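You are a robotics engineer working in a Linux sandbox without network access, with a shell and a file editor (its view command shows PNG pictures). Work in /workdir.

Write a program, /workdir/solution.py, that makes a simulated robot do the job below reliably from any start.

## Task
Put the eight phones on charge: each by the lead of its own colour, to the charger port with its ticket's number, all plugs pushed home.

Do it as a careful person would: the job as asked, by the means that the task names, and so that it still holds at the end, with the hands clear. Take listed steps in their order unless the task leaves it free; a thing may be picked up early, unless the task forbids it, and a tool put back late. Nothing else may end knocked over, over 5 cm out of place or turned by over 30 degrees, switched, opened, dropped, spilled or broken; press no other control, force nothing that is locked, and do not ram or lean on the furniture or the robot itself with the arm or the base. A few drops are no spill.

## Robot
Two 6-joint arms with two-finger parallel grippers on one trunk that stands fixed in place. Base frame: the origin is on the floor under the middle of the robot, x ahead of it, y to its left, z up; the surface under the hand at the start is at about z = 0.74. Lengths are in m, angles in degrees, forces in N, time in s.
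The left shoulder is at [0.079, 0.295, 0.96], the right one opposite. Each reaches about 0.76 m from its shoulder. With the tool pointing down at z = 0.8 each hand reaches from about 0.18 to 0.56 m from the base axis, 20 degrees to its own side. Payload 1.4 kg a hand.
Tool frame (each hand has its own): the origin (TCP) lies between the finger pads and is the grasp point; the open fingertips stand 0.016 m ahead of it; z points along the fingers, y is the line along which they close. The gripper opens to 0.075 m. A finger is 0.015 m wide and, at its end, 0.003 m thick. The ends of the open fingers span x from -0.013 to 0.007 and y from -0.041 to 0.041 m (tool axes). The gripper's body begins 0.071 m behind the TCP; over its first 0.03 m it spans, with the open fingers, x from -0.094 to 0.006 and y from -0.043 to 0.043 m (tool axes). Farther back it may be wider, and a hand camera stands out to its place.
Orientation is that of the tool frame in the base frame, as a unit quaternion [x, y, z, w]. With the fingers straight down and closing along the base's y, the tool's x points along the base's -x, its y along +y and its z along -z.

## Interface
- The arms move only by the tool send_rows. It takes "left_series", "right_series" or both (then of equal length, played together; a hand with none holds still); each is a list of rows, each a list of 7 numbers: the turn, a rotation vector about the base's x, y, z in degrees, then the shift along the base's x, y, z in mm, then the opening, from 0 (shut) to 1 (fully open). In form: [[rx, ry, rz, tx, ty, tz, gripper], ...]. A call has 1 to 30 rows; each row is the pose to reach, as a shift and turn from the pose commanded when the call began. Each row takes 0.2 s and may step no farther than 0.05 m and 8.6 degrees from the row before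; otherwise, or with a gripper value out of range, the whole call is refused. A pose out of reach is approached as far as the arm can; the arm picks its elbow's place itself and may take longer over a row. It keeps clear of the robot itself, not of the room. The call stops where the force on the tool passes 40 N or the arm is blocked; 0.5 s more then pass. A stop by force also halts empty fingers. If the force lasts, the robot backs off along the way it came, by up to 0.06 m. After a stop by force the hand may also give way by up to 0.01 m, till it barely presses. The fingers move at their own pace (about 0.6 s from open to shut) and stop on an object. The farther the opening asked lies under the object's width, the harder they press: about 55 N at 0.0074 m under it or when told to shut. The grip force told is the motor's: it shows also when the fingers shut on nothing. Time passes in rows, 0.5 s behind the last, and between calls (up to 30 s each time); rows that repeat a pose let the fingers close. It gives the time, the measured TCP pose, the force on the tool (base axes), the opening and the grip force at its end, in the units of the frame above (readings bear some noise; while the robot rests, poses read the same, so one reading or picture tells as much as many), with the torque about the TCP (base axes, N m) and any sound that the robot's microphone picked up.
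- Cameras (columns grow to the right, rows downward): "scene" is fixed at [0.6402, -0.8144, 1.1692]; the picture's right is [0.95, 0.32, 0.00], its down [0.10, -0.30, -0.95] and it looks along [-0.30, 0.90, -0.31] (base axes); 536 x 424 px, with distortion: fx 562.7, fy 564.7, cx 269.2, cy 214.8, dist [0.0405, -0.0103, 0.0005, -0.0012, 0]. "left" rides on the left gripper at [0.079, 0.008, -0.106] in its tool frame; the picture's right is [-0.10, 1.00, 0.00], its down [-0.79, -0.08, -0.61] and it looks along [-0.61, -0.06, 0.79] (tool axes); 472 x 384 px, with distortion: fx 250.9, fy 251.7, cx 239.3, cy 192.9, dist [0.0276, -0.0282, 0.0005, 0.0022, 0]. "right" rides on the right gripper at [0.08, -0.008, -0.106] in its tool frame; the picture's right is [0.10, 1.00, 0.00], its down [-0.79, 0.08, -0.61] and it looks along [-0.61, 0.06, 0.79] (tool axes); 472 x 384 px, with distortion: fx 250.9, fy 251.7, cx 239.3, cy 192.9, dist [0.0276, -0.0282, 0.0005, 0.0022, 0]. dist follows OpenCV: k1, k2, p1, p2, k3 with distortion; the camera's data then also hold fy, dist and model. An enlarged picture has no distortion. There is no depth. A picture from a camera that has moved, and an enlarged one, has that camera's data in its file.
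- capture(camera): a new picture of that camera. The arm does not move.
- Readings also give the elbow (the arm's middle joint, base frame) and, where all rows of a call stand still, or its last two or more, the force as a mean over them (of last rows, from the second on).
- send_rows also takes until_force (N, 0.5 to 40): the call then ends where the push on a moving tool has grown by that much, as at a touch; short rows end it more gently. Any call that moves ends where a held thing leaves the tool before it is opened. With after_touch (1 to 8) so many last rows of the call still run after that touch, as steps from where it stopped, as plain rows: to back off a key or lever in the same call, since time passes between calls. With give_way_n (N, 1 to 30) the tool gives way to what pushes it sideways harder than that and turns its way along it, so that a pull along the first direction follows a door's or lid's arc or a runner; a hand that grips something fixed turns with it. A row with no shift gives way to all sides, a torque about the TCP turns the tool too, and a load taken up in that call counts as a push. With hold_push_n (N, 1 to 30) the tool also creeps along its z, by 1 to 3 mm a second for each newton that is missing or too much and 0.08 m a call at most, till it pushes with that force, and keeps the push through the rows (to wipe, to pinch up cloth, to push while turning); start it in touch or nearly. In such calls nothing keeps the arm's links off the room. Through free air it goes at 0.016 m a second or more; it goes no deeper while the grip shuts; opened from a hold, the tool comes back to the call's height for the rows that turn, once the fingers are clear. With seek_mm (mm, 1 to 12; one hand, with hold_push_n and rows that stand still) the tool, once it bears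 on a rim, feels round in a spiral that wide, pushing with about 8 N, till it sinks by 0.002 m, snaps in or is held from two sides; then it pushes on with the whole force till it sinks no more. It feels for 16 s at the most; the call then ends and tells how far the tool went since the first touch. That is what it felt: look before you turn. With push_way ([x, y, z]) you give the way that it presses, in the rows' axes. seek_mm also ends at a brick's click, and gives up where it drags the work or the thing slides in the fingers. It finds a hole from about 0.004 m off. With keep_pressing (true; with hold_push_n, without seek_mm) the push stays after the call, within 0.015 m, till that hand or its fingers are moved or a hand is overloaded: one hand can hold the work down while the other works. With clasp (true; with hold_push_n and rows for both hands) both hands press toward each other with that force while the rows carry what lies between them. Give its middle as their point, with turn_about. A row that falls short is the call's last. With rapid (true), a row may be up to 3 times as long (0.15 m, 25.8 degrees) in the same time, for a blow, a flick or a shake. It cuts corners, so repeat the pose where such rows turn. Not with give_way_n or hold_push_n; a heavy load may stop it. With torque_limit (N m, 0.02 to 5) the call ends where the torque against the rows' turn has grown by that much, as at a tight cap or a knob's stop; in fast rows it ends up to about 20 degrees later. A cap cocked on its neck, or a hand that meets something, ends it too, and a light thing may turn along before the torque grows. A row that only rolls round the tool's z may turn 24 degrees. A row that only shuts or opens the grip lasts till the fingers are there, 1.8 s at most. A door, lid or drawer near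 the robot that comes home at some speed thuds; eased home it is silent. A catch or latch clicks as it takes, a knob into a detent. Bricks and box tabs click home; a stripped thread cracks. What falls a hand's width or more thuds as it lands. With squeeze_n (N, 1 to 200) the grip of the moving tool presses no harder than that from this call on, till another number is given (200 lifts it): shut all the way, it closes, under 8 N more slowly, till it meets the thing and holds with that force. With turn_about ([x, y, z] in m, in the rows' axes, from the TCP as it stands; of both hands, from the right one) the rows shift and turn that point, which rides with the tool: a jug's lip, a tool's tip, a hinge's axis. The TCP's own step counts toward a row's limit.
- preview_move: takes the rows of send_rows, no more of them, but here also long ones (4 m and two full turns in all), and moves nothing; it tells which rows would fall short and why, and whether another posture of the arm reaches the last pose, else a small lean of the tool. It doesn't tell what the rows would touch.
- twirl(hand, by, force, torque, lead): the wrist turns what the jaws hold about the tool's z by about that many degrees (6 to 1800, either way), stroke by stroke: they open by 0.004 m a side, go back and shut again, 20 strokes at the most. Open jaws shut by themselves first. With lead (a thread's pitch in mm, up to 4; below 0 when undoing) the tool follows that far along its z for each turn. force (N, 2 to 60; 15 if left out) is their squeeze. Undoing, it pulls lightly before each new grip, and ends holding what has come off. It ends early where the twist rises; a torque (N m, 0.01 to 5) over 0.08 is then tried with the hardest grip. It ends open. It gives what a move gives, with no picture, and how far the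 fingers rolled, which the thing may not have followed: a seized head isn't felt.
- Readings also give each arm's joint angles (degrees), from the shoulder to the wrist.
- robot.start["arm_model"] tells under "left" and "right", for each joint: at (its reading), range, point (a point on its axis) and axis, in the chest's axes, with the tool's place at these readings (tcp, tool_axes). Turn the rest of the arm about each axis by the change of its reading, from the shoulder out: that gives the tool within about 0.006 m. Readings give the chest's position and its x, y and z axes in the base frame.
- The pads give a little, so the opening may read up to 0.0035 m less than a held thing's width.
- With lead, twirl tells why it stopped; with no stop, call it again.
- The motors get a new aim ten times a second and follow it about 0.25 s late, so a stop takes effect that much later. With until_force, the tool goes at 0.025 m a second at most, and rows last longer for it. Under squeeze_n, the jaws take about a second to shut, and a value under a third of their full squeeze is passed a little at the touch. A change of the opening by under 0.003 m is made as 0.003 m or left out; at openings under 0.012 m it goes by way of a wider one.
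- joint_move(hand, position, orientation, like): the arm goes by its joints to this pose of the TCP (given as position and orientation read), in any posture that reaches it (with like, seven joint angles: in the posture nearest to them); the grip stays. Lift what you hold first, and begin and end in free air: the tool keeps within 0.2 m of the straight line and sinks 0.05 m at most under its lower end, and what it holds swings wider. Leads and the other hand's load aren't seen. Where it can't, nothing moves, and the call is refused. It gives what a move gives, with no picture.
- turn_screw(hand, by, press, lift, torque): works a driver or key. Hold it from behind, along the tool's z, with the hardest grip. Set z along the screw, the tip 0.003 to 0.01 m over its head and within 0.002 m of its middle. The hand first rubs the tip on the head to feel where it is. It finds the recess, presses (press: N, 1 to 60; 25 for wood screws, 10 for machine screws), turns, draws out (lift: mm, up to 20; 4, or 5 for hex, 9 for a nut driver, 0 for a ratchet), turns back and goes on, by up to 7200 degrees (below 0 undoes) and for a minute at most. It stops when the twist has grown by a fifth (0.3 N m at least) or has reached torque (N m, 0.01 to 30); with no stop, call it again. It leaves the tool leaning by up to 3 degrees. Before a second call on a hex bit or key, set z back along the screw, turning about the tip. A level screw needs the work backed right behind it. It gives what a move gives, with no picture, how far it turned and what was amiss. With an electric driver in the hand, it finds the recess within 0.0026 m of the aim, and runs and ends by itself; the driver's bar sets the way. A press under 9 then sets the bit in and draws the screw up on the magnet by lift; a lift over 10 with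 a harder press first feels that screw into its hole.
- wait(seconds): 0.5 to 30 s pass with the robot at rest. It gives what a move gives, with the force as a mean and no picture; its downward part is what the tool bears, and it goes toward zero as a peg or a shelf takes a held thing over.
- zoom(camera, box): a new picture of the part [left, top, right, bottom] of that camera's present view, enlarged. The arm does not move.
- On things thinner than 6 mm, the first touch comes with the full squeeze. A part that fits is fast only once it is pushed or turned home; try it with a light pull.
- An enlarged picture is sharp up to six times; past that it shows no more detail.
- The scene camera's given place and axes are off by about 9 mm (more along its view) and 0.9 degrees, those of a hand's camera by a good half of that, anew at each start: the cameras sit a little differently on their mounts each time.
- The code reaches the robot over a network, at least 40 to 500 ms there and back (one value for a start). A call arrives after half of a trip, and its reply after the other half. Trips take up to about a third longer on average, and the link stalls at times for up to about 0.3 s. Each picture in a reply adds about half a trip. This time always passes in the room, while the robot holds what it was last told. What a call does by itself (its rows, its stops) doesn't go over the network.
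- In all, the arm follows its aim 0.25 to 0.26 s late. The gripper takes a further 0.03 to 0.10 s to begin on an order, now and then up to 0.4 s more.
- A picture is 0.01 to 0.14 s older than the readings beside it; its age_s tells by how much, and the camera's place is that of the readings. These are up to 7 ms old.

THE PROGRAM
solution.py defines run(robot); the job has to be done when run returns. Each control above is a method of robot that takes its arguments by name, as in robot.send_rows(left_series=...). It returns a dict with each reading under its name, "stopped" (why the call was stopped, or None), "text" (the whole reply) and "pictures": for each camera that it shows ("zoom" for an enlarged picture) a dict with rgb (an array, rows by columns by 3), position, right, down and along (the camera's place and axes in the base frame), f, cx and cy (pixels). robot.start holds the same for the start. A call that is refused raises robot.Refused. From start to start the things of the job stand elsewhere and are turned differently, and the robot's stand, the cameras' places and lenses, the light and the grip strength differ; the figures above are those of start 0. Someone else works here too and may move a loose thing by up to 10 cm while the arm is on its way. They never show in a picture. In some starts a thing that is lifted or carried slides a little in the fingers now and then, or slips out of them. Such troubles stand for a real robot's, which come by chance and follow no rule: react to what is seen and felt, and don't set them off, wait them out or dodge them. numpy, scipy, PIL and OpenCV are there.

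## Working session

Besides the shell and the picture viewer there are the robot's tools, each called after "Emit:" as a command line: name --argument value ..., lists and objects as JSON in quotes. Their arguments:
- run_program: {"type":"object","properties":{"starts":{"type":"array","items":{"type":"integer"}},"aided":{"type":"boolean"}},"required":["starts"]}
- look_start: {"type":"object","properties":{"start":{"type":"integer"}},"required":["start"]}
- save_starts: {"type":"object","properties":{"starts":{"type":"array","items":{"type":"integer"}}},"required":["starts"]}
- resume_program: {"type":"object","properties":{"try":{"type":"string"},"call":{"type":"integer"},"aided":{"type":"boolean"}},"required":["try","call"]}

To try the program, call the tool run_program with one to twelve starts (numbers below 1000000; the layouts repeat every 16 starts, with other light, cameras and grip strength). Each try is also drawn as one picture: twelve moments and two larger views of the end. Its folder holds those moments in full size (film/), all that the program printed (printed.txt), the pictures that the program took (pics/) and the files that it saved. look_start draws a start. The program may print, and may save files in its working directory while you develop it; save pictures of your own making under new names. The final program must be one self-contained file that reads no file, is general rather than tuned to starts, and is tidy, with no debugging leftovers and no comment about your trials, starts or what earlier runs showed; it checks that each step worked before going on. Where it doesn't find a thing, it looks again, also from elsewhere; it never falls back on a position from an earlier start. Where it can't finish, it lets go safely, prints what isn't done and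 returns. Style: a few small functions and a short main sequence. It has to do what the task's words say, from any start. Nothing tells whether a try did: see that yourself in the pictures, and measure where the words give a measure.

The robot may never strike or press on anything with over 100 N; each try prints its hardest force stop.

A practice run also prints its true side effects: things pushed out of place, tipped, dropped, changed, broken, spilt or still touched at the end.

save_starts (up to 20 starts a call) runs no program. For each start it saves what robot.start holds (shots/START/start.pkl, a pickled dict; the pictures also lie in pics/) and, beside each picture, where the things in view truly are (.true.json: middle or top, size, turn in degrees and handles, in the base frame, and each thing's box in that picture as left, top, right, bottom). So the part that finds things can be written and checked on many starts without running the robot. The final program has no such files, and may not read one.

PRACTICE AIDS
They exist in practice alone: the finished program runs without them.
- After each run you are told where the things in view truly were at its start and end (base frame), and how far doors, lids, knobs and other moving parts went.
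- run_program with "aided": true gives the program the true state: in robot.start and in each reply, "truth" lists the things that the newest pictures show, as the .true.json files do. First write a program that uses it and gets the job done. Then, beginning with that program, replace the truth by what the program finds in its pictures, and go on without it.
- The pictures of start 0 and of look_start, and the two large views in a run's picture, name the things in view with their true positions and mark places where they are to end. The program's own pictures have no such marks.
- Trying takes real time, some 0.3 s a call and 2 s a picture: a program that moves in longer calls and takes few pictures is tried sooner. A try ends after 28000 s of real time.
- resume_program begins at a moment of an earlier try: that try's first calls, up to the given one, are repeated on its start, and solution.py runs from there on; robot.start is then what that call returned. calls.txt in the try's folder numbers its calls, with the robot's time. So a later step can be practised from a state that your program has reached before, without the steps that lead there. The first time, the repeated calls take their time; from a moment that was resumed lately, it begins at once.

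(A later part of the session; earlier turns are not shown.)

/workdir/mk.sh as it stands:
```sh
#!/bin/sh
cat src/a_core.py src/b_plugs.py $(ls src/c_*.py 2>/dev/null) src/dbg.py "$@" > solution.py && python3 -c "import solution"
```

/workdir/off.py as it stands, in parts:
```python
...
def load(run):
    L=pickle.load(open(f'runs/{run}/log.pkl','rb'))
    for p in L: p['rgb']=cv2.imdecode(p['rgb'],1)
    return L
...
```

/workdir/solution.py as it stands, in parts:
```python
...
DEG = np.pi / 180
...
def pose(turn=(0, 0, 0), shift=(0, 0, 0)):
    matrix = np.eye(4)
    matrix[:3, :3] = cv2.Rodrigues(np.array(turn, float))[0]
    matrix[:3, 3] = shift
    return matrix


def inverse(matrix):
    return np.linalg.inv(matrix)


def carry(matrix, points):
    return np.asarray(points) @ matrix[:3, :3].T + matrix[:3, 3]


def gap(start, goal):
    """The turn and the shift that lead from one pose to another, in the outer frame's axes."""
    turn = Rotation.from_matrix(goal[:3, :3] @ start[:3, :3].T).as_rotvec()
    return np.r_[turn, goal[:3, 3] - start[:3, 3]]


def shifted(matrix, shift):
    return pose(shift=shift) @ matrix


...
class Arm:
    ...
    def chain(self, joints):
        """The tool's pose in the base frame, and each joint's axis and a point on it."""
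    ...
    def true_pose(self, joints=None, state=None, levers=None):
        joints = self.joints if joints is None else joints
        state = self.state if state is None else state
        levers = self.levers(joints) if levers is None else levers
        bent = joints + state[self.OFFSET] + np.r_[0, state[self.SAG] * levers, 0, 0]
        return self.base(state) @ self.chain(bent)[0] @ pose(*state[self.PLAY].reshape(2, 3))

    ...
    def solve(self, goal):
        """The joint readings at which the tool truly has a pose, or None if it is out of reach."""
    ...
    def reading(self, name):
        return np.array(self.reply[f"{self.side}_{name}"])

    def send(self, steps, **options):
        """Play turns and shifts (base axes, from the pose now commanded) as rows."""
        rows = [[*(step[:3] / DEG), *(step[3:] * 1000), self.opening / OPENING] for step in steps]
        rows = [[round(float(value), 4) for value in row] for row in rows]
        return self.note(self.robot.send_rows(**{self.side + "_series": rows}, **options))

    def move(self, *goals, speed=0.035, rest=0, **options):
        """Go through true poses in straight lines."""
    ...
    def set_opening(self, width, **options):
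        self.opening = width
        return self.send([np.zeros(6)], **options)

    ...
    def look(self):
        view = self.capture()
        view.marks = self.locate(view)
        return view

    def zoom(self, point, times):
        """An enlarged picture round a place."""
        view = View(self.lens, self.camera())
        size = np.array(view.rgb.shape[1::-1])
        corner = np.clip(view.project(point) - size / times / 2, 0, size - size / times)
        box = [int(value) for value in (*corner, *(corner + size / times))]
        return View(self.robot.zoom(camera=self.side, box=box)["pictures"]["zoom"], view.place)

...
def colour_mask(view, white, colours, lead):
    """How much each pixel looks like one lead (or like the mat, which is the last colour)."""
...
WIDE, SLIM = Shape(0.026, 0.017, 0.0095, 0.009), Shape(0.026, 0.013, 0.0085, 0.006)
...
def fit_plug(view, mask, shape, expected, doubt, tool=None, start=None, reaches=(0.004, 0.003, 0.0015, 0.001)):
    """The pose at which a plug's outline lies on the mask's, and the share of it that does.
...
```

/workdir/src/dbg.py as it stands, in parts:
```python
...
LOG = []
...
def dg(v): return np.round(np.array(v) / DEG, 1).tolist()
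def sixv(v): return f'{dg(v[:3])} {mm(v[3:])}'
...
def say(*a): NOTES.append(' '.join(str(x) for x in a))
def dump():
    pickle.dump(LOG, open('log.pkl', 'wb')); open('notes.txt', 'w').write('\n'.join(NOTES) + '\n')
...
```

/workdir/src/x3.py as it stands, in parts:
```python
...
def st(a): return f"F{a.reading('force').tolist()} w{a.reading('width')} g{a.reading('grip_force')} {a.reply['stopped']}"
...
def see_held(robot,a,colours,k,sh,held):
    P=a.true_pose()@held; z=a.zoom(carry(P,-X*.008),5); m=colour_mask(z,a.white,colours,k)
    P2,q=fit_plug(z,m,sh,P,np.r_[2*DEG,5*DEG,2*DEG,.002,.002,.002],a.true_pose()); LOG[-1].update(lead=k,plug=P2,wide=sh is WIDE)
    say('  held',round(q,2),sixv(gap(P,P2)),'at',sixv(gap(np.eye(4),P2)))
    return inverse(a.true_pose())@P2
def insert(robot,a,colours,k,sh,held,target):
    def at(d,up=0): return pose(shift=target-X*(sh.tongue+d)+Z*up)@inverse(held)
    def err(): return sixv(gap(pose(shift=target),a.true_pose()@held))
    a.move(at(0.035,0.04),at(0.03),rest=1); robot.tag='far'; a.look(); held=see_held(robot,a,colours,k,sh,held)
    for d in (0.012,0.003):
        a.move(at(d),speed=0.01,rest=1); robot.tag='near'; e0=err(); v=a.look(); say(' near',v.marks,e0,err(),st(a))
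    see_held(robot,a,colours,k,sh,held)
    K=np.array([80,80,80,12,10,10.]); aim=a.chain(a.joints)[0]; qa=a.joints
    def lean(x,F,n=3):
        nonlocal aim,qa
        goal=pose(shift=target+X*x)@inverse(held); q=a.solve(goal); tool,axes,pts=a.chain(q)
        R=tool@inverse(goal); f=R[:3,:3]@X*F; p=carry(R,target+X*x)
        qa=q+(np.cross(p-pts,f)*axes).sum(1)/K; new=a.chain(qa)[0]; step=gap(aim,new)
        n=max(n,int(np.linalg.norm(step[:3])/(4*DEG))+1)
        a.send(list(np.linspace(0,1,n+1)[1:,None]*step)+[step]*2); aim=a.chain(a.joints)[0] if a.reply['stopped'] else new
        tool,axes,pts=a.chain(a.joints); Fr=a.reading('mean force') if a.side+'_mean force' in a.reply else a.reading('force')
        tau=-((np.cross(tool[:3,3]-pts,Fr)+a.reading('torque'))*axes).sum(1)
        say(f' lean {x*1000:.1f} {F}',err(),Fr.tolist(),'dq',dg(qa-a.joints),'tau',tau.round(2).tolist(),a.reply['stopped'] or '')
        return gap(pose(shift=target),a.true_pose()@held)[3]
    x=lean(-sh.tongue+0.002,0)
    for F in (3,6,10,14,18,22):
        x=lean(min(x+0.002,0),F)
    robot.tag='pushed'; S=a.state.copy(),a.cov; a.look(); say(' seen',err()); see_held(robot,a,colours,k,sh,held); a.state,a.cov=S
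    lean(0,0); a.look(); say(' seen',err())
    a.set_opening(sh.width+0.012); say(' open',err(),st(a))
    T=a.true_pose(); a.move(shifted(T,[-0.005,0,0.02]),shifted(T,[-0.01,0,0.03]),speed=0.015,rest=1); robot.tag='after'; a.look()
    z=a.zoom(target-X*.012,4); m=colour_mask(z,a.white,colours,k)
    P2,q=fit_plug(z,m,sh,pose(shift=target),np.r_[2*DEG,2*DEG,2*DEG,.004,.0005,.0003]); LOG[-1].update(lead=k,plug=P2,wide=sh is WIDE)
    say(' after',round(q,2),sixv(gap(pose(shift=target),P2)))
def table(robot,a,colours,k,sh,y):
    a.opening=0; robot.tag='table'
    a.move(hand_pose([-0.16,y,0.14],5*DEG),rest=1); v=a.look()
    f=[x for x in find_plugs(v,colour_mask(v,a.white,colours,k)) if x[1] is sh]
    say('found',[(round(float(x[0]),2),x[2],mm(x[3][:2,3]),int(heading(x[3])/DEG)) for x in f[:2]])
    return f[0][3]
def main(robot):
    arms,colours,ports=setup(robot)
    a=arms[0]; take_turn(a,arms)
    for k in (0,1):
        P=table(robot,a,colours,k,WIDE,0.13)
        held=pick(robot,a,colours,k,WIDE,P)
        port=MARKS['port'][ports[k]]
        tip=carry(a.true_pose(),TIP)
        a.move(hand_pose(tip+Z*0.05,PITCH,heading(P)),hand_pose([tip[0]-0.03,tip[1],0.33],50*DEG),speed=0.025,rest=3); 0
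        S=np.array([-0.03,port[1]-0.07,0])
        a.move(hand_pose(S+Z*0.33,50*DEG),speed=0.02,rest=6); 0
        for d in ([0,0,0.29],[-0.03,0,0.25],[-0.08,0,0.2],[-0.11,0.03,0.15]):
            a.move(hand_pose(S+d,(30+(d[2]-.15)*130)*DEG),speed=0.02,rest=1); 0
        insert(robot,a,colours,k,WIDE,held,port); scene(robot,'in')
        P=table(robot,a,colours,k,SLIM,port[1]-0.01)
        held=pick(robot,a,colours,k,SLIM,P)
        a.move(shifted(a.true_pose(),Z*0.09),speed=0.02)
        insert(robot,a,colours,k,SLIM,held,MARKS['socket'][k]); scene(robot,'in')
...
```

```bash
cd /workdir; grep -E 'lean|\[[0-9]+\] |after|open|Trace|Error|Trouble|^ seen \S+ \S+ \S+ \[-?[0-9]' runs/011_start5/notes.txt | cut -c1-230 | tr -d ','
```

```text
 seen [-0.2 -0.1 0.1] [0.0 -1.3 0.2]
 lean -7.0 0 [-0.3 0.4 0.1] [-8.3 -0.1 -0.3] [-5.47 -0.53 4.91] dq [0.1 0.0 0.1 -0.6 0.3 -0.2] tau [-0.27 1.08 -0.85 -0.77 0.08 -0.01] 
 lean -6.3 3 [-0.4 0.8 -0.1] [-5.9 -0.6 1.8] [-5.59 -0.16 -3.59] dq [0.1 -0.5 0.4 -5.4 0.5 0.0] tau [-0.09 -2.68 -3.32 -1.7 0.06 -0.02] 
 lean -3.9 6 [-0.4 0.9 -0.0] [-2.8 0.3 3.3] [-9.43 -0.37 -7.57] dq [0.2 -0.8 -0.1 -9.5 0.5 0.0] tau [-0.22 -5.17 -6.0 -2.99 0.12 -0.01] 
 lean -0.8 10 [-0.3 1.3 0.1] [-0.5 -0.8 5.0] [-12.51 0.31 -13.13] dq [-0.0 -1.2 -0.9 -15.1 0.3 -0.2] tau [0.09 -8.19 -8.8 -4.23 0.0 -0.0] 
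 lean 0.0 14 [-0.2 1.7 -0.1] [0.9 -0.6 6.9] [-17.02 0.33 -21.09] dq [-0.0 -1.7 -1.4 -20.6 0.3 0.1] tau [0.05 -12.66 -12.97 -6.14 0.05 0.01] 
   [60] ['stopped in row 4 (left hand): the arm was blocked; the commanded pose is now the measured one']
 lean 0.0 18 [-0.2 4.2 -0.1] [-10.1 -0.6 4.8] [-3.1 -0.2 0.4] dq [-0.0 -2.0 -2.4 -28.2 0.4 0.1] tau [-0.09 -0.52 -1.25 -0.82 0.06 -0.03] stopped in row 4 (left hand): the arm was blocked; the commanded pose is now 
   [61] ['stopped in row 10 (left hand): the force on the tool passed its limit at 40 N (the readings are from after the stop); the commanded pose is now the measured one']
 lean -8.1 22 [-0.1 3.6 -0.2] [-13.7 -1.0 18.4] [-1.7 0.0 0.9] dq [-0.1 -1.0 -2.5 -34.9 0.4 0.1] tau [0.02 0.04 -0.46 -0.37 0.03 -0.05] stopped in row 10 (left hand): the force on the tool passed its limit at 40 N 
 seen [-0.4 3.0 -0.3] [-9.0 -0.6 20.3]
   [64] ['stopped in row 4 (left hand): the force on the tool passed its limit at 45 N (the readings are from after the stop); the commanded pose is now the measured one']
 lean 0.0 0 [-0.1 2.8 -0.2] [-12.2 -0.1 6.7] [-0.2 0.4 0.2] dq [0.0 1.7 0.4 -5.0 0.2 0.1] tau [0.17 -0.03 -0.1 -0.11 -0.03 0.0] stopped in row 4 (left hand): the force on the tool passed its limit at 45 N (the read
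 seen [-0.1 2.8 -0.2] [-11.5 -0.5 7.1]
 open [-0.0 1.8 -0.1] [-6.8 -0.2 9.4] F[2.1 0.3 0.0] w0.0288 g0.2 None
 after 0.16 [0.2 0.5 3.9] [-3.2 2.4 -0.2]
 seen [-0.3 0.1 -0.5] [1.2 0.3 0.5]
 lean -4.0 0 [-0.2 0.4 0.2] [-6.4 0.3 2.1] [-6.56 -0.47 5.78] dq [0.1 0.5 -0.0 -0.9 0.1 -0.2] tau [0.06 1.73 -0.58 -0.89 0.05 -0.03] 
 lean -4.4 3 [0.2 0.1 0.0] [-3.7 -0.8 3.3] [-6.12 0.22 2.54] dq [-0.1 -0.0 -0.3 -4.1 -0.6 -0.0] tau [0.4 0.29 -1.39 -1.1 -0.15 0.0] 
 lean -1.7 6 [0.2 0.7 -0.2] [-2.2 -1.6 4.7] [-10.58 -0.13 -4.46] dq [-0.1 -0.3 -0.5 -8.6 -0.9 0.1] tau [0.4 -3.87 -5.33 -2.97 -0.12 -0.02] 
 lean -0.2 10 [0.3 0.7 -0.3] [0.5 -1.3 6.5] [-11.29 -0.03 -9.36] dq [0.1 -0.7 -1.0 -13.6 -1.3 0.2] tau [0.53 -6.42 -7.21 -3.72 -0.24 -0.02] 
 lean 0.0 14 [0.4 0.4 -0.2] [2.7 -1.5 8.6] [-15.33 0.67 -18.7] dq [0.1 -1.1 -1.7 -18.0 -1.9 0.1] tau [1.05 -11.53 -11.61 -5.59 -0.39 -0.03] 
   [94] ['stopped in row 5 (left hand): the arm was blocked; the commanded pose is now the measured one']
 lean 0.0 18 [0.5 3.5 0.2] [-7.8 -1.1 4.9] [-15.19 1.31 -25.81] dq [0.3 -1.8 -1.8 -26.3 -2.8 -0.1] tau [1.3 -14.29 -13.13 -5.61 -0.47 0.06] stopped in row 5 (left hand): the arm was blocked; the commanded pose is n
 lean -5.8 22 [1.8 -34.6 -2.8] [119.6 -3.9 139.3] [-2.83 -0.39 0.32] dq [0.0 -1.3 1.0 2.8 0.4 0.1] tau [-0.06 0.07 -0.59 -0.34 0.01 -0.06] 
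 seen [1.8 -34.6 -2.8] [119.6 -3.9 139.3]
 lean 0.0 0 [-0.0 -4.6 -0.6] [19.0 -1.2 12.9] [-2.41 -1.09 7.63] dq [-0.1 0.2 0.3 4.1 0.7 0.1] tau [-0.39 3.36 1.59 0.31 0.09 -0.04] 
 seen [-0.0 -4.9 -0.8] [19.0 -3.5 14.3]
 open [-0.7 -4.9 -0.8] [19.2 -6.7 14.9] F[-3.0 -2.9 9.0] w0.0245 g0.1 None
 after 0.0 [0.0 0.0 0.0] [0.0 0.0 0.0]
 seen [-0.2 -0.0 0.3] [1.3 1.3 0.1]
 lean -7.0 0 [0.1 0.4 -0.2] [-9.1 -0.6 0.1] [-2.68 -0.12 4.89] dq [-0.1 0.2 -0.1 -0.5 0.1 0.1] tau [-0.29 1.73 0.4 -0.08 0.03 0.0] 
 lean -7.1 3 [0.1 0.5 0.0] [-7.0 -0.2 2.0] [-4.41 0.28 -6.02] dq [-0.2 -0.4 -0.1 -4.7 0.6 -0.0] tau [-0.23 -3.53 -3.47 -1.61 0.17 -0.01] 
 lean -5.0 6 [-0.1 0.5 0.2] [-4.3 0.4 3.4] [-8.59 -0.17 -8.89] dq [-0.2 -0.6 -0.8 -8.4 1.3 -0.1] tau [-0.8 -5.6 -5.91 -2.83 0.43 -0.01] 
 lean -2.3 10 [-0.4 0.7 0.2] [-1.6 -0.3 5.8] [-13.07 0.94 -13.83] dq [-0.4 -0.9 -1.5 -13.7 2.3 -0.3] tau [-0.71 -8.73 -9.19 -4.42 0.54 0.01] 
 lean 0.0 14 [-0.5 1.5 0.1] [0.4 0.4 6.9] [-15.41 -0.54 -16.0] dq [-0.4 -1.6 -1.7 -19.7 3.5 -0.0] tau [-1.61 -10.2 -10.67 -5.17 0.83 0.04] 
   [133] ['stopped in row 4 (left hand): the arm was blocked; the commanded pose is now the measured one']
 lean 0.0 18 [-0.9 4.6 -0.5] [-11.5 0.5 4.6] [-2.3 0.2 1.0] dq [-0.5 -1.9 -2.5 -27.7 5.5 0.2] tau [-0.11 -0.08 -0.72 -0.56 0.06 0.01] stopped in row 4 (left hand): the arm was blocked; the commanded pose is now the
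   [134] ['stopped in row 10 (left hand): the force on the tool passed its limit at 44 N (the readings are from after the stop); the commanded pose is now the measured one']
 lean -9.5 22 [-0.5 5.1 -0.0] [-20.1 4.0 16.9] [-3.5 0.6 -0.9] dq [-0.4 -1.1 -2.1 -35.7 6.0 0.2] tau [-0.03 -0.98 -1.6 -0.89 0.04 0.01] stopped in row 10 (left hand): the force on the tool passed its limit at 44 N 
 seen [-0.7 4.1 0.0] [-13.5 1.6 19.2]
 lean 0.0 0 [0.1 0.9 0.1] [-3.6 0.8 0.0] [-14.24 1.35 16.41] dq [0.0 0.2 0.2 -1.3 0.1 -0.1] tau [-0.61 4.63 -1.0 -1.78 0.05 0.01] 
 seen [0.0 1.1 -0.1] [-4.8 -0.1 1.2]
 open [-0.2 -1.2 0.0] [5.4 -0.5 2.5] F[-6.0 0.7 7.9] w0.0288 g0.0 None
 after 0.77 [0.1 1.3 0.2] [-3.3 0.0 -0.3]
 seen [-0.2 0.3 -0.1] [0.7 0.1 0.1]
 lean -4.0 0 [0.1 0.9 -0.2] [-7.8 1.2 0.5] [-5.94 0.12 4.73] dq [0.1 0.2 0.1 -1.3 0.2 0.3] tau [-0.13 1.38 -0.63 -0.95 0.04 0.0] 
 lean -5.8 3 [0.1 0.3 -0.1] [-4.8 1.2 1.7] [-3.77 0.13 -0.37] dq [0.1 -0.5 0.0 -4.4 0.3 0.3] tau [-0.03 -0.82 -1.52 -0.98 0.02 -0.03] 
 lean -2.8 6 [0.1 0.7 -0.1] [-3.1 1.1 3.3] [-9.83 -0.16 -5.87] dq [0.0 -0.6 -0.4 -8.8 0.5 0.2] tau [-0.38 -4.41 -5.39 -2.92 0.13 -0.0] 
 lean -1.1 10 [0.1 0.6 0.1] [0.2 1.1 5.1] [-13.82 0.59 -9.54] dq [-0.1 -1.2 -0.8 -13.8 0.6 0.0] tau [-0.16 -6.79 -7.93 -4.19 0.15 0.0] 
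 lean 0.0 14 [-0.0 0.6 0.2] [3.1 1.5 6.6] [-15.02 -0.16 -16.13] dq [-0.1 -1.8 -1.1 -19.1 1.0 0.0] tau [-0.57 -10.3 -10.5 -5.18 0.21 0.03] 
   [167] ['stopped in row 5 (left hand): the arm was blocked; the commanded pose is now the measured one']
 lean 0.0 18 [0.1 3.6 -0.1] [-9.9 1.3 2.7] [-16.44 -0.38 -21.57] dq [-0.3 -2.1 -2.1 -26.8 1.3 0.1] tau [-0.71 -12.29 -11.84 -5.13 0.28 -0.01] stopped in row 5 (left hand): the arm was blocked; the commanded pose is
   [168] ['stopped in row 11 (left hand): the arm was blocked; the commanded pose is now the measured one']
 lean -7.9 22 [0.2 1.7 0.2] [-6.7 2.0 13.6] [-3.7 0.6 0.0] dq [-0.3 -2.3 -1.5 -31.5 1.4 0.0] tau [0.17 -0.55 -1.31 -0.9 -0.08 0.04] stopped in row 11 (left hand): the arm was blocked; the commanded pose is now the 
 seen [0.0 1.3 0.1] [-2.8 1.3 14.2]
 lean 0.0 0 [-0.0 -2.4 0.2] [11.3 0.1 6.7] [-6.1 0.23 7.88] dq [0.0 0.1 0.5 1.9 -0.2 -0.1] tau [-0.06 2.93 0.36 -0.67 -0.04 -0.0] 
 seen [-0.1 -2.5 0.2] [10.8 0.3 7.4]
 open [-0.3 -2.4 0.1] [10.7 -0.3 8.0] F[-0.7 -0.8 1.1] w0.0248 g0.0 None
 after 0.15 [0.0 0.7 0.3] [-9.7 0.2 -0.2]
```

```bash
cd /workdir; sed -n '50,58p' runs/011_start5/calls.txt | cut -c1-150; cat >> src/dbg.py <<'E'
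def checkpoint(robot, name, **things):
    keep = [(a.robot, a.lens, a.reply) for a in robot.arms]
    for a in robot.arms:
        a.robot = None; a.lens = dict(a.lens, rgb=np.zeros(a.lens['rgb'].shape[:2] + (0,), np.uint8)); a.reply = {k: v for k, v in a.reply.items() if k not in ('pictures', 'truth', 'arm_model')}
    SAVED[robot.n] = (name, pack(dict(things, arms=robot.arms)))
    for a, k in zip(robot.arms, keep): a.robot, a.lens, a.reply = k
    pickle.dump(SAVED, open('saved.pkl', 'wb')); say('== checkpoint', robot.n, name)
SAVED = {}
def pack(x):
    if isinstance(x, Shape): return ('@shape', x is WIDE)
    if isinstance(x, (list, tuple)): return type(x)(pack(v) for v in x)
    if isinstance(x, dict): return {pack(k): pack(v) for k, v in x.items()}
    if isinstance(x, set): return {pack(v) for v in x}
    if type(x).__name__ in globals() and hasattr(x, '__dict__'): return ('@obj', type(x).__name__, id(x), pack(x.__dict__))
    return x
def unpack(x, seen):
    if isinstance(x, tuple) and x and isinstance(x[0], str) and x[0] == '@shape': return WIDE if x[1] else SLIM
    if isinstance(x, tuple) and x and isinstance(x[0], str) and x[0] == '@obj':
        if x[2] not in seen:
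            o = seen[x[2]] = object.__new__(globals()[x[1]]); o.__dict__.update(unpack(x[3], seen))
        return seen[x[2]]
    if isinstance(x, (list, tuple)): return type(x)(unpack(v, seen) for v in x)
    if isinstance(x, dict): return {unpack(k, seen): unpack(v, seen) for k, v in x.items()}
    if isinstance(x, set): return {unpack(v, seen) for v in x}
    return x
RESUME = None
def restore(robot):
    import base64, zlib
    n, things = pickle.loads(zlib.decompress(base64.b64decode(RESUME))); things = unpack(things, {})
    robot.n = n; robot.arms = things['arms']
    for a in robot.arms: a.robot = robot
    return things
E
cat > res.py <<'E'
import sys,pickle,base64,zlib
S=pickle.load(open(f'runs/{sys.argv[1]}/saved.pkl','rb')); n=int(sys.argv[2])
open('solution.py','a').write('\nRESUME = %r\n'%base64.b64encode(zlib.compress(pickle.dumps((n,S[n][1])))))
E
python3 - <<'E'
s=open('/workdir/src/x3.py').read()
a=s.index("    K=np.array"); b=s.index("def table")
s=s[:a]+'''    checkpoint(robot,'near',a=a,colours=colours,k=k,sh=sh,held=held,target=target)
    push(robot,a,colours,k,sh,held,target)
def push(robot,a,colours,k,sh,held,target,arms=None):
    def err(): return sixv(gap(pose(shift=target),a.true_pose()@held))
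    K=np.array([250,370,350,17,13,10.]); aim=a.chain(a.joints)[0]; qa=a.joints; extra=np.zeros(6); W=None
    def seen():
        S=a.state.copy(),a.cov; a.cov=a.cov.copy(); a.cov[19:,19:]+=np.diag(np.r_[[1*DEG]*3,[.005]*3]**2); robot.tag='pushing'
        v=a.look(); g=gap(pose(shift=target),a.true_pose()@held); a.state,a.cov=S; return g
    def lean(x,F,n=2):
        nonlocal aim,qa,W
        goal=pose(shift=target+X*x+extra[3:])@inverse(held); q=a.solve(goal); tool,axes,pts=a.chain(q)
        R=tool@inverse(goal); f=R[:3,:3]@X*F; p=carry(R,target+X*x)
        qa=q+(np.cross(p-pts,f)*axes).sum(1)/K; new=a.chain(qa)[0]; step=gap(aim,new)
        n=max(n,int(np.linalg.norm(step[:3])/(4*DEG))+1)
        a.send(list(np.linspace(0,1,n+1)[1:,None]*step)+[step]*2); aim=a.chain(a.joints)[0] if a.reply['stopped'] else new
        tool,axes,pts=a.chain(a.joints); Fr=a.reading('mean force') if a.side+'_mean force' in a.reply else a.reading('force')
        tau=-((np.cross(tool[:3,3]-pts,Fr)+a.reading('torque'))*axes).sum(1); W=R[:3,:3].T@Fr
        e=err(); g=seen()
        say(f' lean {x*1000:.1f} {F}',e,'SEEN',sixv(g),W.round(1).tolist(),'dq',dg(qa-a.joints)[1:5],'tau',tau.round(1).tolist()[1:5])
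        return g[3]
    x=lean(-sh.tongue-0.001,0); x=lean(-sh.tongue+0.0005,1)
    for F in (2,4,6,8,11,14,17,20,23):
        x=lean(min(x+0.001,0),F)
        extra[5]+=W[2]*0.0002; extra[4]+=W[1]*0.0005
        if a.reply['stopped']: break
    see_held(robot,a,colours,k,sh,held); extra*=0
    lean(x,0)
    a.set_opening(sh.width+0.012); say(' open',err(),st(a))
    T=a.true_pose(); a.move(shifted(T,[-0.005,0,0.02]),shifted(T,[-0.01,0,0.03]),speed=0.015,rest=1); robot.tag='after'; a.look()
    z=a.zoom(target-X*.012,4); m=colour_mask(z,a.white,colours,k)
    P2,q=fit_plug(z,m,sh,pose(shift=target+X*x),np.r_[2*DEG,2*DEG,2*DEG,.004,.0005,.0003]); LOG[-1].update(lead=k,plug=P2,wide=sh is WIDE)
    say(' after',round(q,2),sixv(gap(pose(shift=target),P2)))
'''+s[b:]
s=s.replace("def main(robot):\n","def main(robot):\n    if RESUME: return push(robot,**restore(robot))\n").replace("for k in (0,1):","for k in (0,):")
open('/workdir/src/x3.py','w').write(s)
E
./mk.sh src/x3.py
```

```text
50 71.1 s send_rows
51 71.3 s capture
52 72.7 s send_rows
53 72.9 s capture
54 73.4 s zoom
55 75.3 s send_rows
56 77.0 s send_rows
57 78.7 s send_rows
58 80.4 s send_rows
```

Emit:
run_program --starts '[5]'

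```text
start 5: the program ran to its end; ended at 150 s after 132 calls; force stops 0; side effects: none; picture: runs/012_start5/film.png
truly, at the start (base frame, m): red charging lead middle [0.371, 0.289, 0.742]; red wide plug middle [0.457, 0.305, 0.745], turned -92.0 degrees; red slim plug middle [0.454, 0.265, 0.744], turned -92.0 degrees; yellow charging lead middle [0.302, 0.102, 0.742]; yellow wide plug middle [0.388, 0.115, 0.745], turned -95.0 degrees; yellow slim plug middle [0.383, 0.075, 0.744], turned -95.0 degrees; blue charging lead middle [0.319, 0.392, 0.742]; blue wide plug middle [0.406, 0.391, 0.745], turned -104.0 degrees; blue slim plug middle [0.395, 0.352, 0.744], turned -104.0 degrees; white charging lead middle [0.318, -0.071, 0.742]; white wide plug middle [0.392, -0.025, 0.745], turned -71.0 degrees; white slim plug middle [0.404, -0.063, 0.744], turned -71.0 degrees; green charging lead middle [0.317, 0.232, 0.742]; green wide plug middle [0.403, 0.221, 0.745], turned -110.0 degrees; green slim plug middle [0.388, 0.184, 0.744], turned -110.0 degrees; pink charging lead middle [0.377, 0.029, 0.742]
truly, at the end (base frame, m): red charging lead middle [0.451, 0.336, 0.781]; red wide plug middle [0.504, 0.294, 0.76], turned -90.0 degrees; red slim plug middle [0.546, 0.348, 0.797], turned -89.0 degrees; yellow charging lead middle [0.302, 0.102, 0.742]; yellow wide plug middle [0.388, 0.115, 0.745], turned -95.0 degrees; yellow slim plug middle [0.383, 0.075, 0.744], turned -95.0 degrees; blue charging lead middle [0.319, 0.392, 0.742]; blue wide plug middle [0.406, 0.391, 0.745], turned -104.0 degrees; blue slim plug middle [0.395, 0.352, 0.744], turned -104.0 degrees; white charging lead middle [0.318, -0.071, 0.742];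 white wide plug middle [0.392, -0.025, 0.745], turned -71.0 degrees; white slim plug middle [0.404, -0.063, 0.744], turned -71.0 degrees; green charging lead middle [0.317, 0.232, 0.742]; green wide plug middle [0.403, 0.221, 0.745], turned -112.0 degrees; green slim plug middle [0.388, 0.184, 0.744], turned -110.0 degrees; pink charging lead middle [0.377, 0.029, 0.742]
```

```bash
cd /workdir; grep -E 'check|lean|\[[0-9]+\] |after|open|Trace|Error|Trouble' runs/012_start5/notes.txt | cut -c1-200 | tr -d ','
```

```text
== checkpoint 54 near
 lean -10.0 0 [0.1 0.1 -0.0] [-8.8 -0.6 -0.3] SEEN [0.1 0.2 0.0] [-8.9 -0.2 -0.3] [-2.0 0.4 0.8] dq [-0.3 0.4 -0.3 -0.2] tau [0.1 -0.5 -0.3 -0.0]
 lean -8.5 1 [0.2 -0.0 -0.1] [-8.0 0.1 -0.4] SEEN [0.2 0.1 -0.1] [-8.2 -0.2 -0.3] [-1.2 0.2 1.7] dq [-0.2 0.1 -0.8 -0.2] tau [0.5 0.0 -0.1 -0.0]
 lean -7.2 2 [0.2 0.3 -0.2] [-6.6 -0.8 -0.2] SEEN [0.2 0.4 -0.1] [-7.2 -0.2 -0.3] [-6.0 0.2 3.4] dq [-0.3 0.4 -2.2 -0.1] tau [0.5 -1.4 -1.0 0.0]
 lean -6.2 4 [0.1 0.1 -0.0] [-6.1 -1.0 0.5] SEEN [0.1 0.3 0.1] [-7.0 -0.3 -0.2] [-4.4 0.4 -1.1] dq [-0.2 -0.1 -3.4 -0.1] tau [-1.3 -2.1 -1.2 -0.0]
 lean -6.0 6 [0.2 -0.1 -0.1] [-4.8 -0.7 0.6] SEEN [0.2 0.2 0.0] [-6.6 -0.3 -0.3] [-4.3 0.4 3.2] dq [-0.3 -0.2 -4.8 -0.2] tau [0.6 -0.8 -0.7 -0.0]
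 lean -5.6 8 [0.2 -0.1 -0.0] [-3.8 -0.9 0.9] SEEN [0.2 0.3 0.2] [-6.3 -0.3 -0.3] [-8.5 -0.0 -0.1] dq [-0.5 -0.2 -6.5 -0.2] tau [-1.6 -3.4 -2.0 0.0]
 lean -5.3 11 [0.2 -0.4 0.1] [-2.6 -0.7 1.5] SEEN [0.2 0.2 0.2] [-5.6 -0.3 -0.3] [-9.2 0.0 -3.6] dq [-0.5 -0.5 -8.6 -0.3] tau [-3.2 -4.7 -2.5 -0.0]
 lean -4.6 14 [0.2 -0.6 -0.0] [-1.0 -0.1 1.3] SEEN [0.2 0.0 0.1] [-4.3 -0.3 -0.3] [-11.2 -0.3 0.7] dq [-0.6 -0.6 -10.8 -0.2] tau [-1.7 -4.3 -2.5 0.1]
 lean -3.3 17 [0.3 -0.7 0.2] [0.4 -0.5 1.9] SEEN [0.2 0.1 0.3] [-3.9 -0.4 -0.3] [-16.2 0.2 -1.3] dq [-0.6 -0.9 -13.2 -0.3] tau [-3.5 -6.9 -3.9 0.0]
 lean -2.9 20 [0.2 -0.8 0.3] [1.8 0.2 3.0] SEEN [0.2 0.2 0.3] [-3.5 -0.3 -0.3] [-18.2 0.4 -0.9] dq [-0.6 -0.9 -15.8 -0.3] tau [-3.7 -7.5 -4.3 -0.0]
   [75] ['heard: snap']
 lean -2.5 23 [0.4 -1.7 0.2] [6.0 -0.3 3.3] SEEN [0.2 -0.4 0.2] [0.4 -0.2 -0.2] [-15.2 0.1 -5.6] dq [-0.9 -1.1 -17.1 -0.4] tau [-5.3 -7.8 -4.2 0.1]
 lean 0.4 0 [0.3 -0.2 -0.0] [1.2 0.6 0.5] SEEN [0.2 0.1 -0.1] [0.4 -0.1 -0.2] [0.2 -0.3 -1.0] dq [0.1 -0.1 0.2 -0.3] tau [-0.4 -0.2 -0.1 0.1]
 open [0.3 -0.2 -0.0] [1.2 0.6 0.5] F[-0.4 -0.1 -0.3] w0.0288 g0.1 None
 after 0.81 [-0.9 -0.4 -0.3] [0.6 -0.1 -0.3]
== checkpoint 102 near
 lean -7.0 0 [0.1 0.0 0.0] [-8.1 0.4 -0.6] SEEN [0.3 -0.3 0.2] [-8.4 0.5 -1.0] [-1.3 0.1 -0.4] dq [0.2 -0.4 0.3 -0.1] tau [-0.4 -0.6 -0.3 -0.0]
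 lean -5.5 1 [0.1 0.3 0.0] [-6.2 0.5 0.7] SEEN [0.3 0.0 0.2] [-7.2 0.6 0.5] [-3.3 -0.0 0.3] dq [-0.0 0.2 -1.4 -0.1] tau [-0.3 -1.0 -0.7 -0.0]
 lean -6.2 2 [0.1 0.0 -0.0] [-5.9 0.6 0.3] SEEN [0.3 -0.3 0.2] [-6.7 0.7 0.4] [-1.7 -0.1 1.6] dq [-0.1 0.0 -1.7 -0.2] tau [0.5 -0.1 -0.3 -0.0]
 lean -5.7 4 [-0.0 0.1 0.1] [-5.2 -0.5 1.0] SEEN [0.2 -0.1 0.5] [-6.5 0.6 0.6] [-6.0 -0.5 -0.6] dq [-0.2 0.2 -3.7 -0.4] tau [-1.2 -2.3 -1.5 -0.1]
 lean -5.5 6 [-0.1 -0.1 -0.0] [-4.5 -0.7 0.9] SEEN [0.2 -0.3 0.4] [-6.1 0.6 0.5] [-8.6 -0.3 -0.5] dq [-0.2 -0.1 -5.0 -0.4] tau [-1.4 -3.1 -2.0 -0.2]
 lean -5.1 8 [0.0 -0.3 0.0] [-3.4 -1.2 1.6] SEEN [0.3 -0.3 0.5] [-6.0 0.5 0.5] [-8.2 -0.2 0.1] dq [-0.2 -0.2 -6.5 -0.7] tau [-1.0 -2.8 -1.9 -0.1]
 lean -5.0 11 [0.0 -0.5 0.0] [-2.7 -1.2 1.5] SEEN [0.3 -0.5 0.5] [-5.9 0.4 0.5] [-7.5 0.6 0.5] dq [-0.2 -0.5 -8.6 -0.9] tau [-0.9 -2.5 -1.8 -0.2]
 lean -4.9 14 [-0.0 -0.7 -0.0] [-1.1 -1.4 2.3] SEEN [0.2 -0.5 0.4] [-4.7 -0.0 0.5] [-10.2 -0.4 -0.8] dq [-0.4 -0.4 -11.1 -1.1] tau [-1.9 -3.9 -2.6 -0.1]
 lean -3.7 17 [-0.1 -1.1 -0.2] [1.0 -1.8 2.7] SEEN [0.2 -0.7 0.4] [-3.9 -0.3 0.6] [-13.7 -0.3 -0.6] dq [-0.3 -0.9 -13.0 -1.1] tau [-2.2 -4.9 -3.3 -0.2]
   [121] ['heard: snap']
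 lean -2.9 20 [-0.3 -1.8 -0.2] [4.1 -2.2 3.2] SEEN [-0.0 -1.3 0.3] [-0.9 -0.3 0.5] [-11.4 0.3 -1.9] dq [-0.3 -1.3 -14.5 -1.2] tau [-2.6 -4.6 -2.9 -0.2]
 lean 0.0 23 [-0.1 -1.2 -0.4] [4.8 -1.7 3.3] SEEN [0.2 -0.7 0.2] [-1.0 -0.3 0.7] [-21.3 -0.2 -5.5] dq [-0.3 -1.3 -17.8 -1.5] tau [-5.6 -9.1 -5.5 -0.3]
 lean -1.0 0 [0.1 -0.4 -0.0] [-0.1 -1.6 0.4] SEEN [0.2 -0.6 0.1] [-0.8 -0.3 0.4] [-0.1 0.5 -1.8] dq [0.2 -0.4 0.7 -0.2] tau [-0.8 -0.6 -0.1 -0.0]
 open [0.2 -0.1 -0.0] [-0.2 -0.6 2.2] F[-2.0 0.6 0.0] w0.0248 g0.1 None
 after 0.47 [0.0 -0.8 0.8] [-0.3 -0.1 0.1]
```

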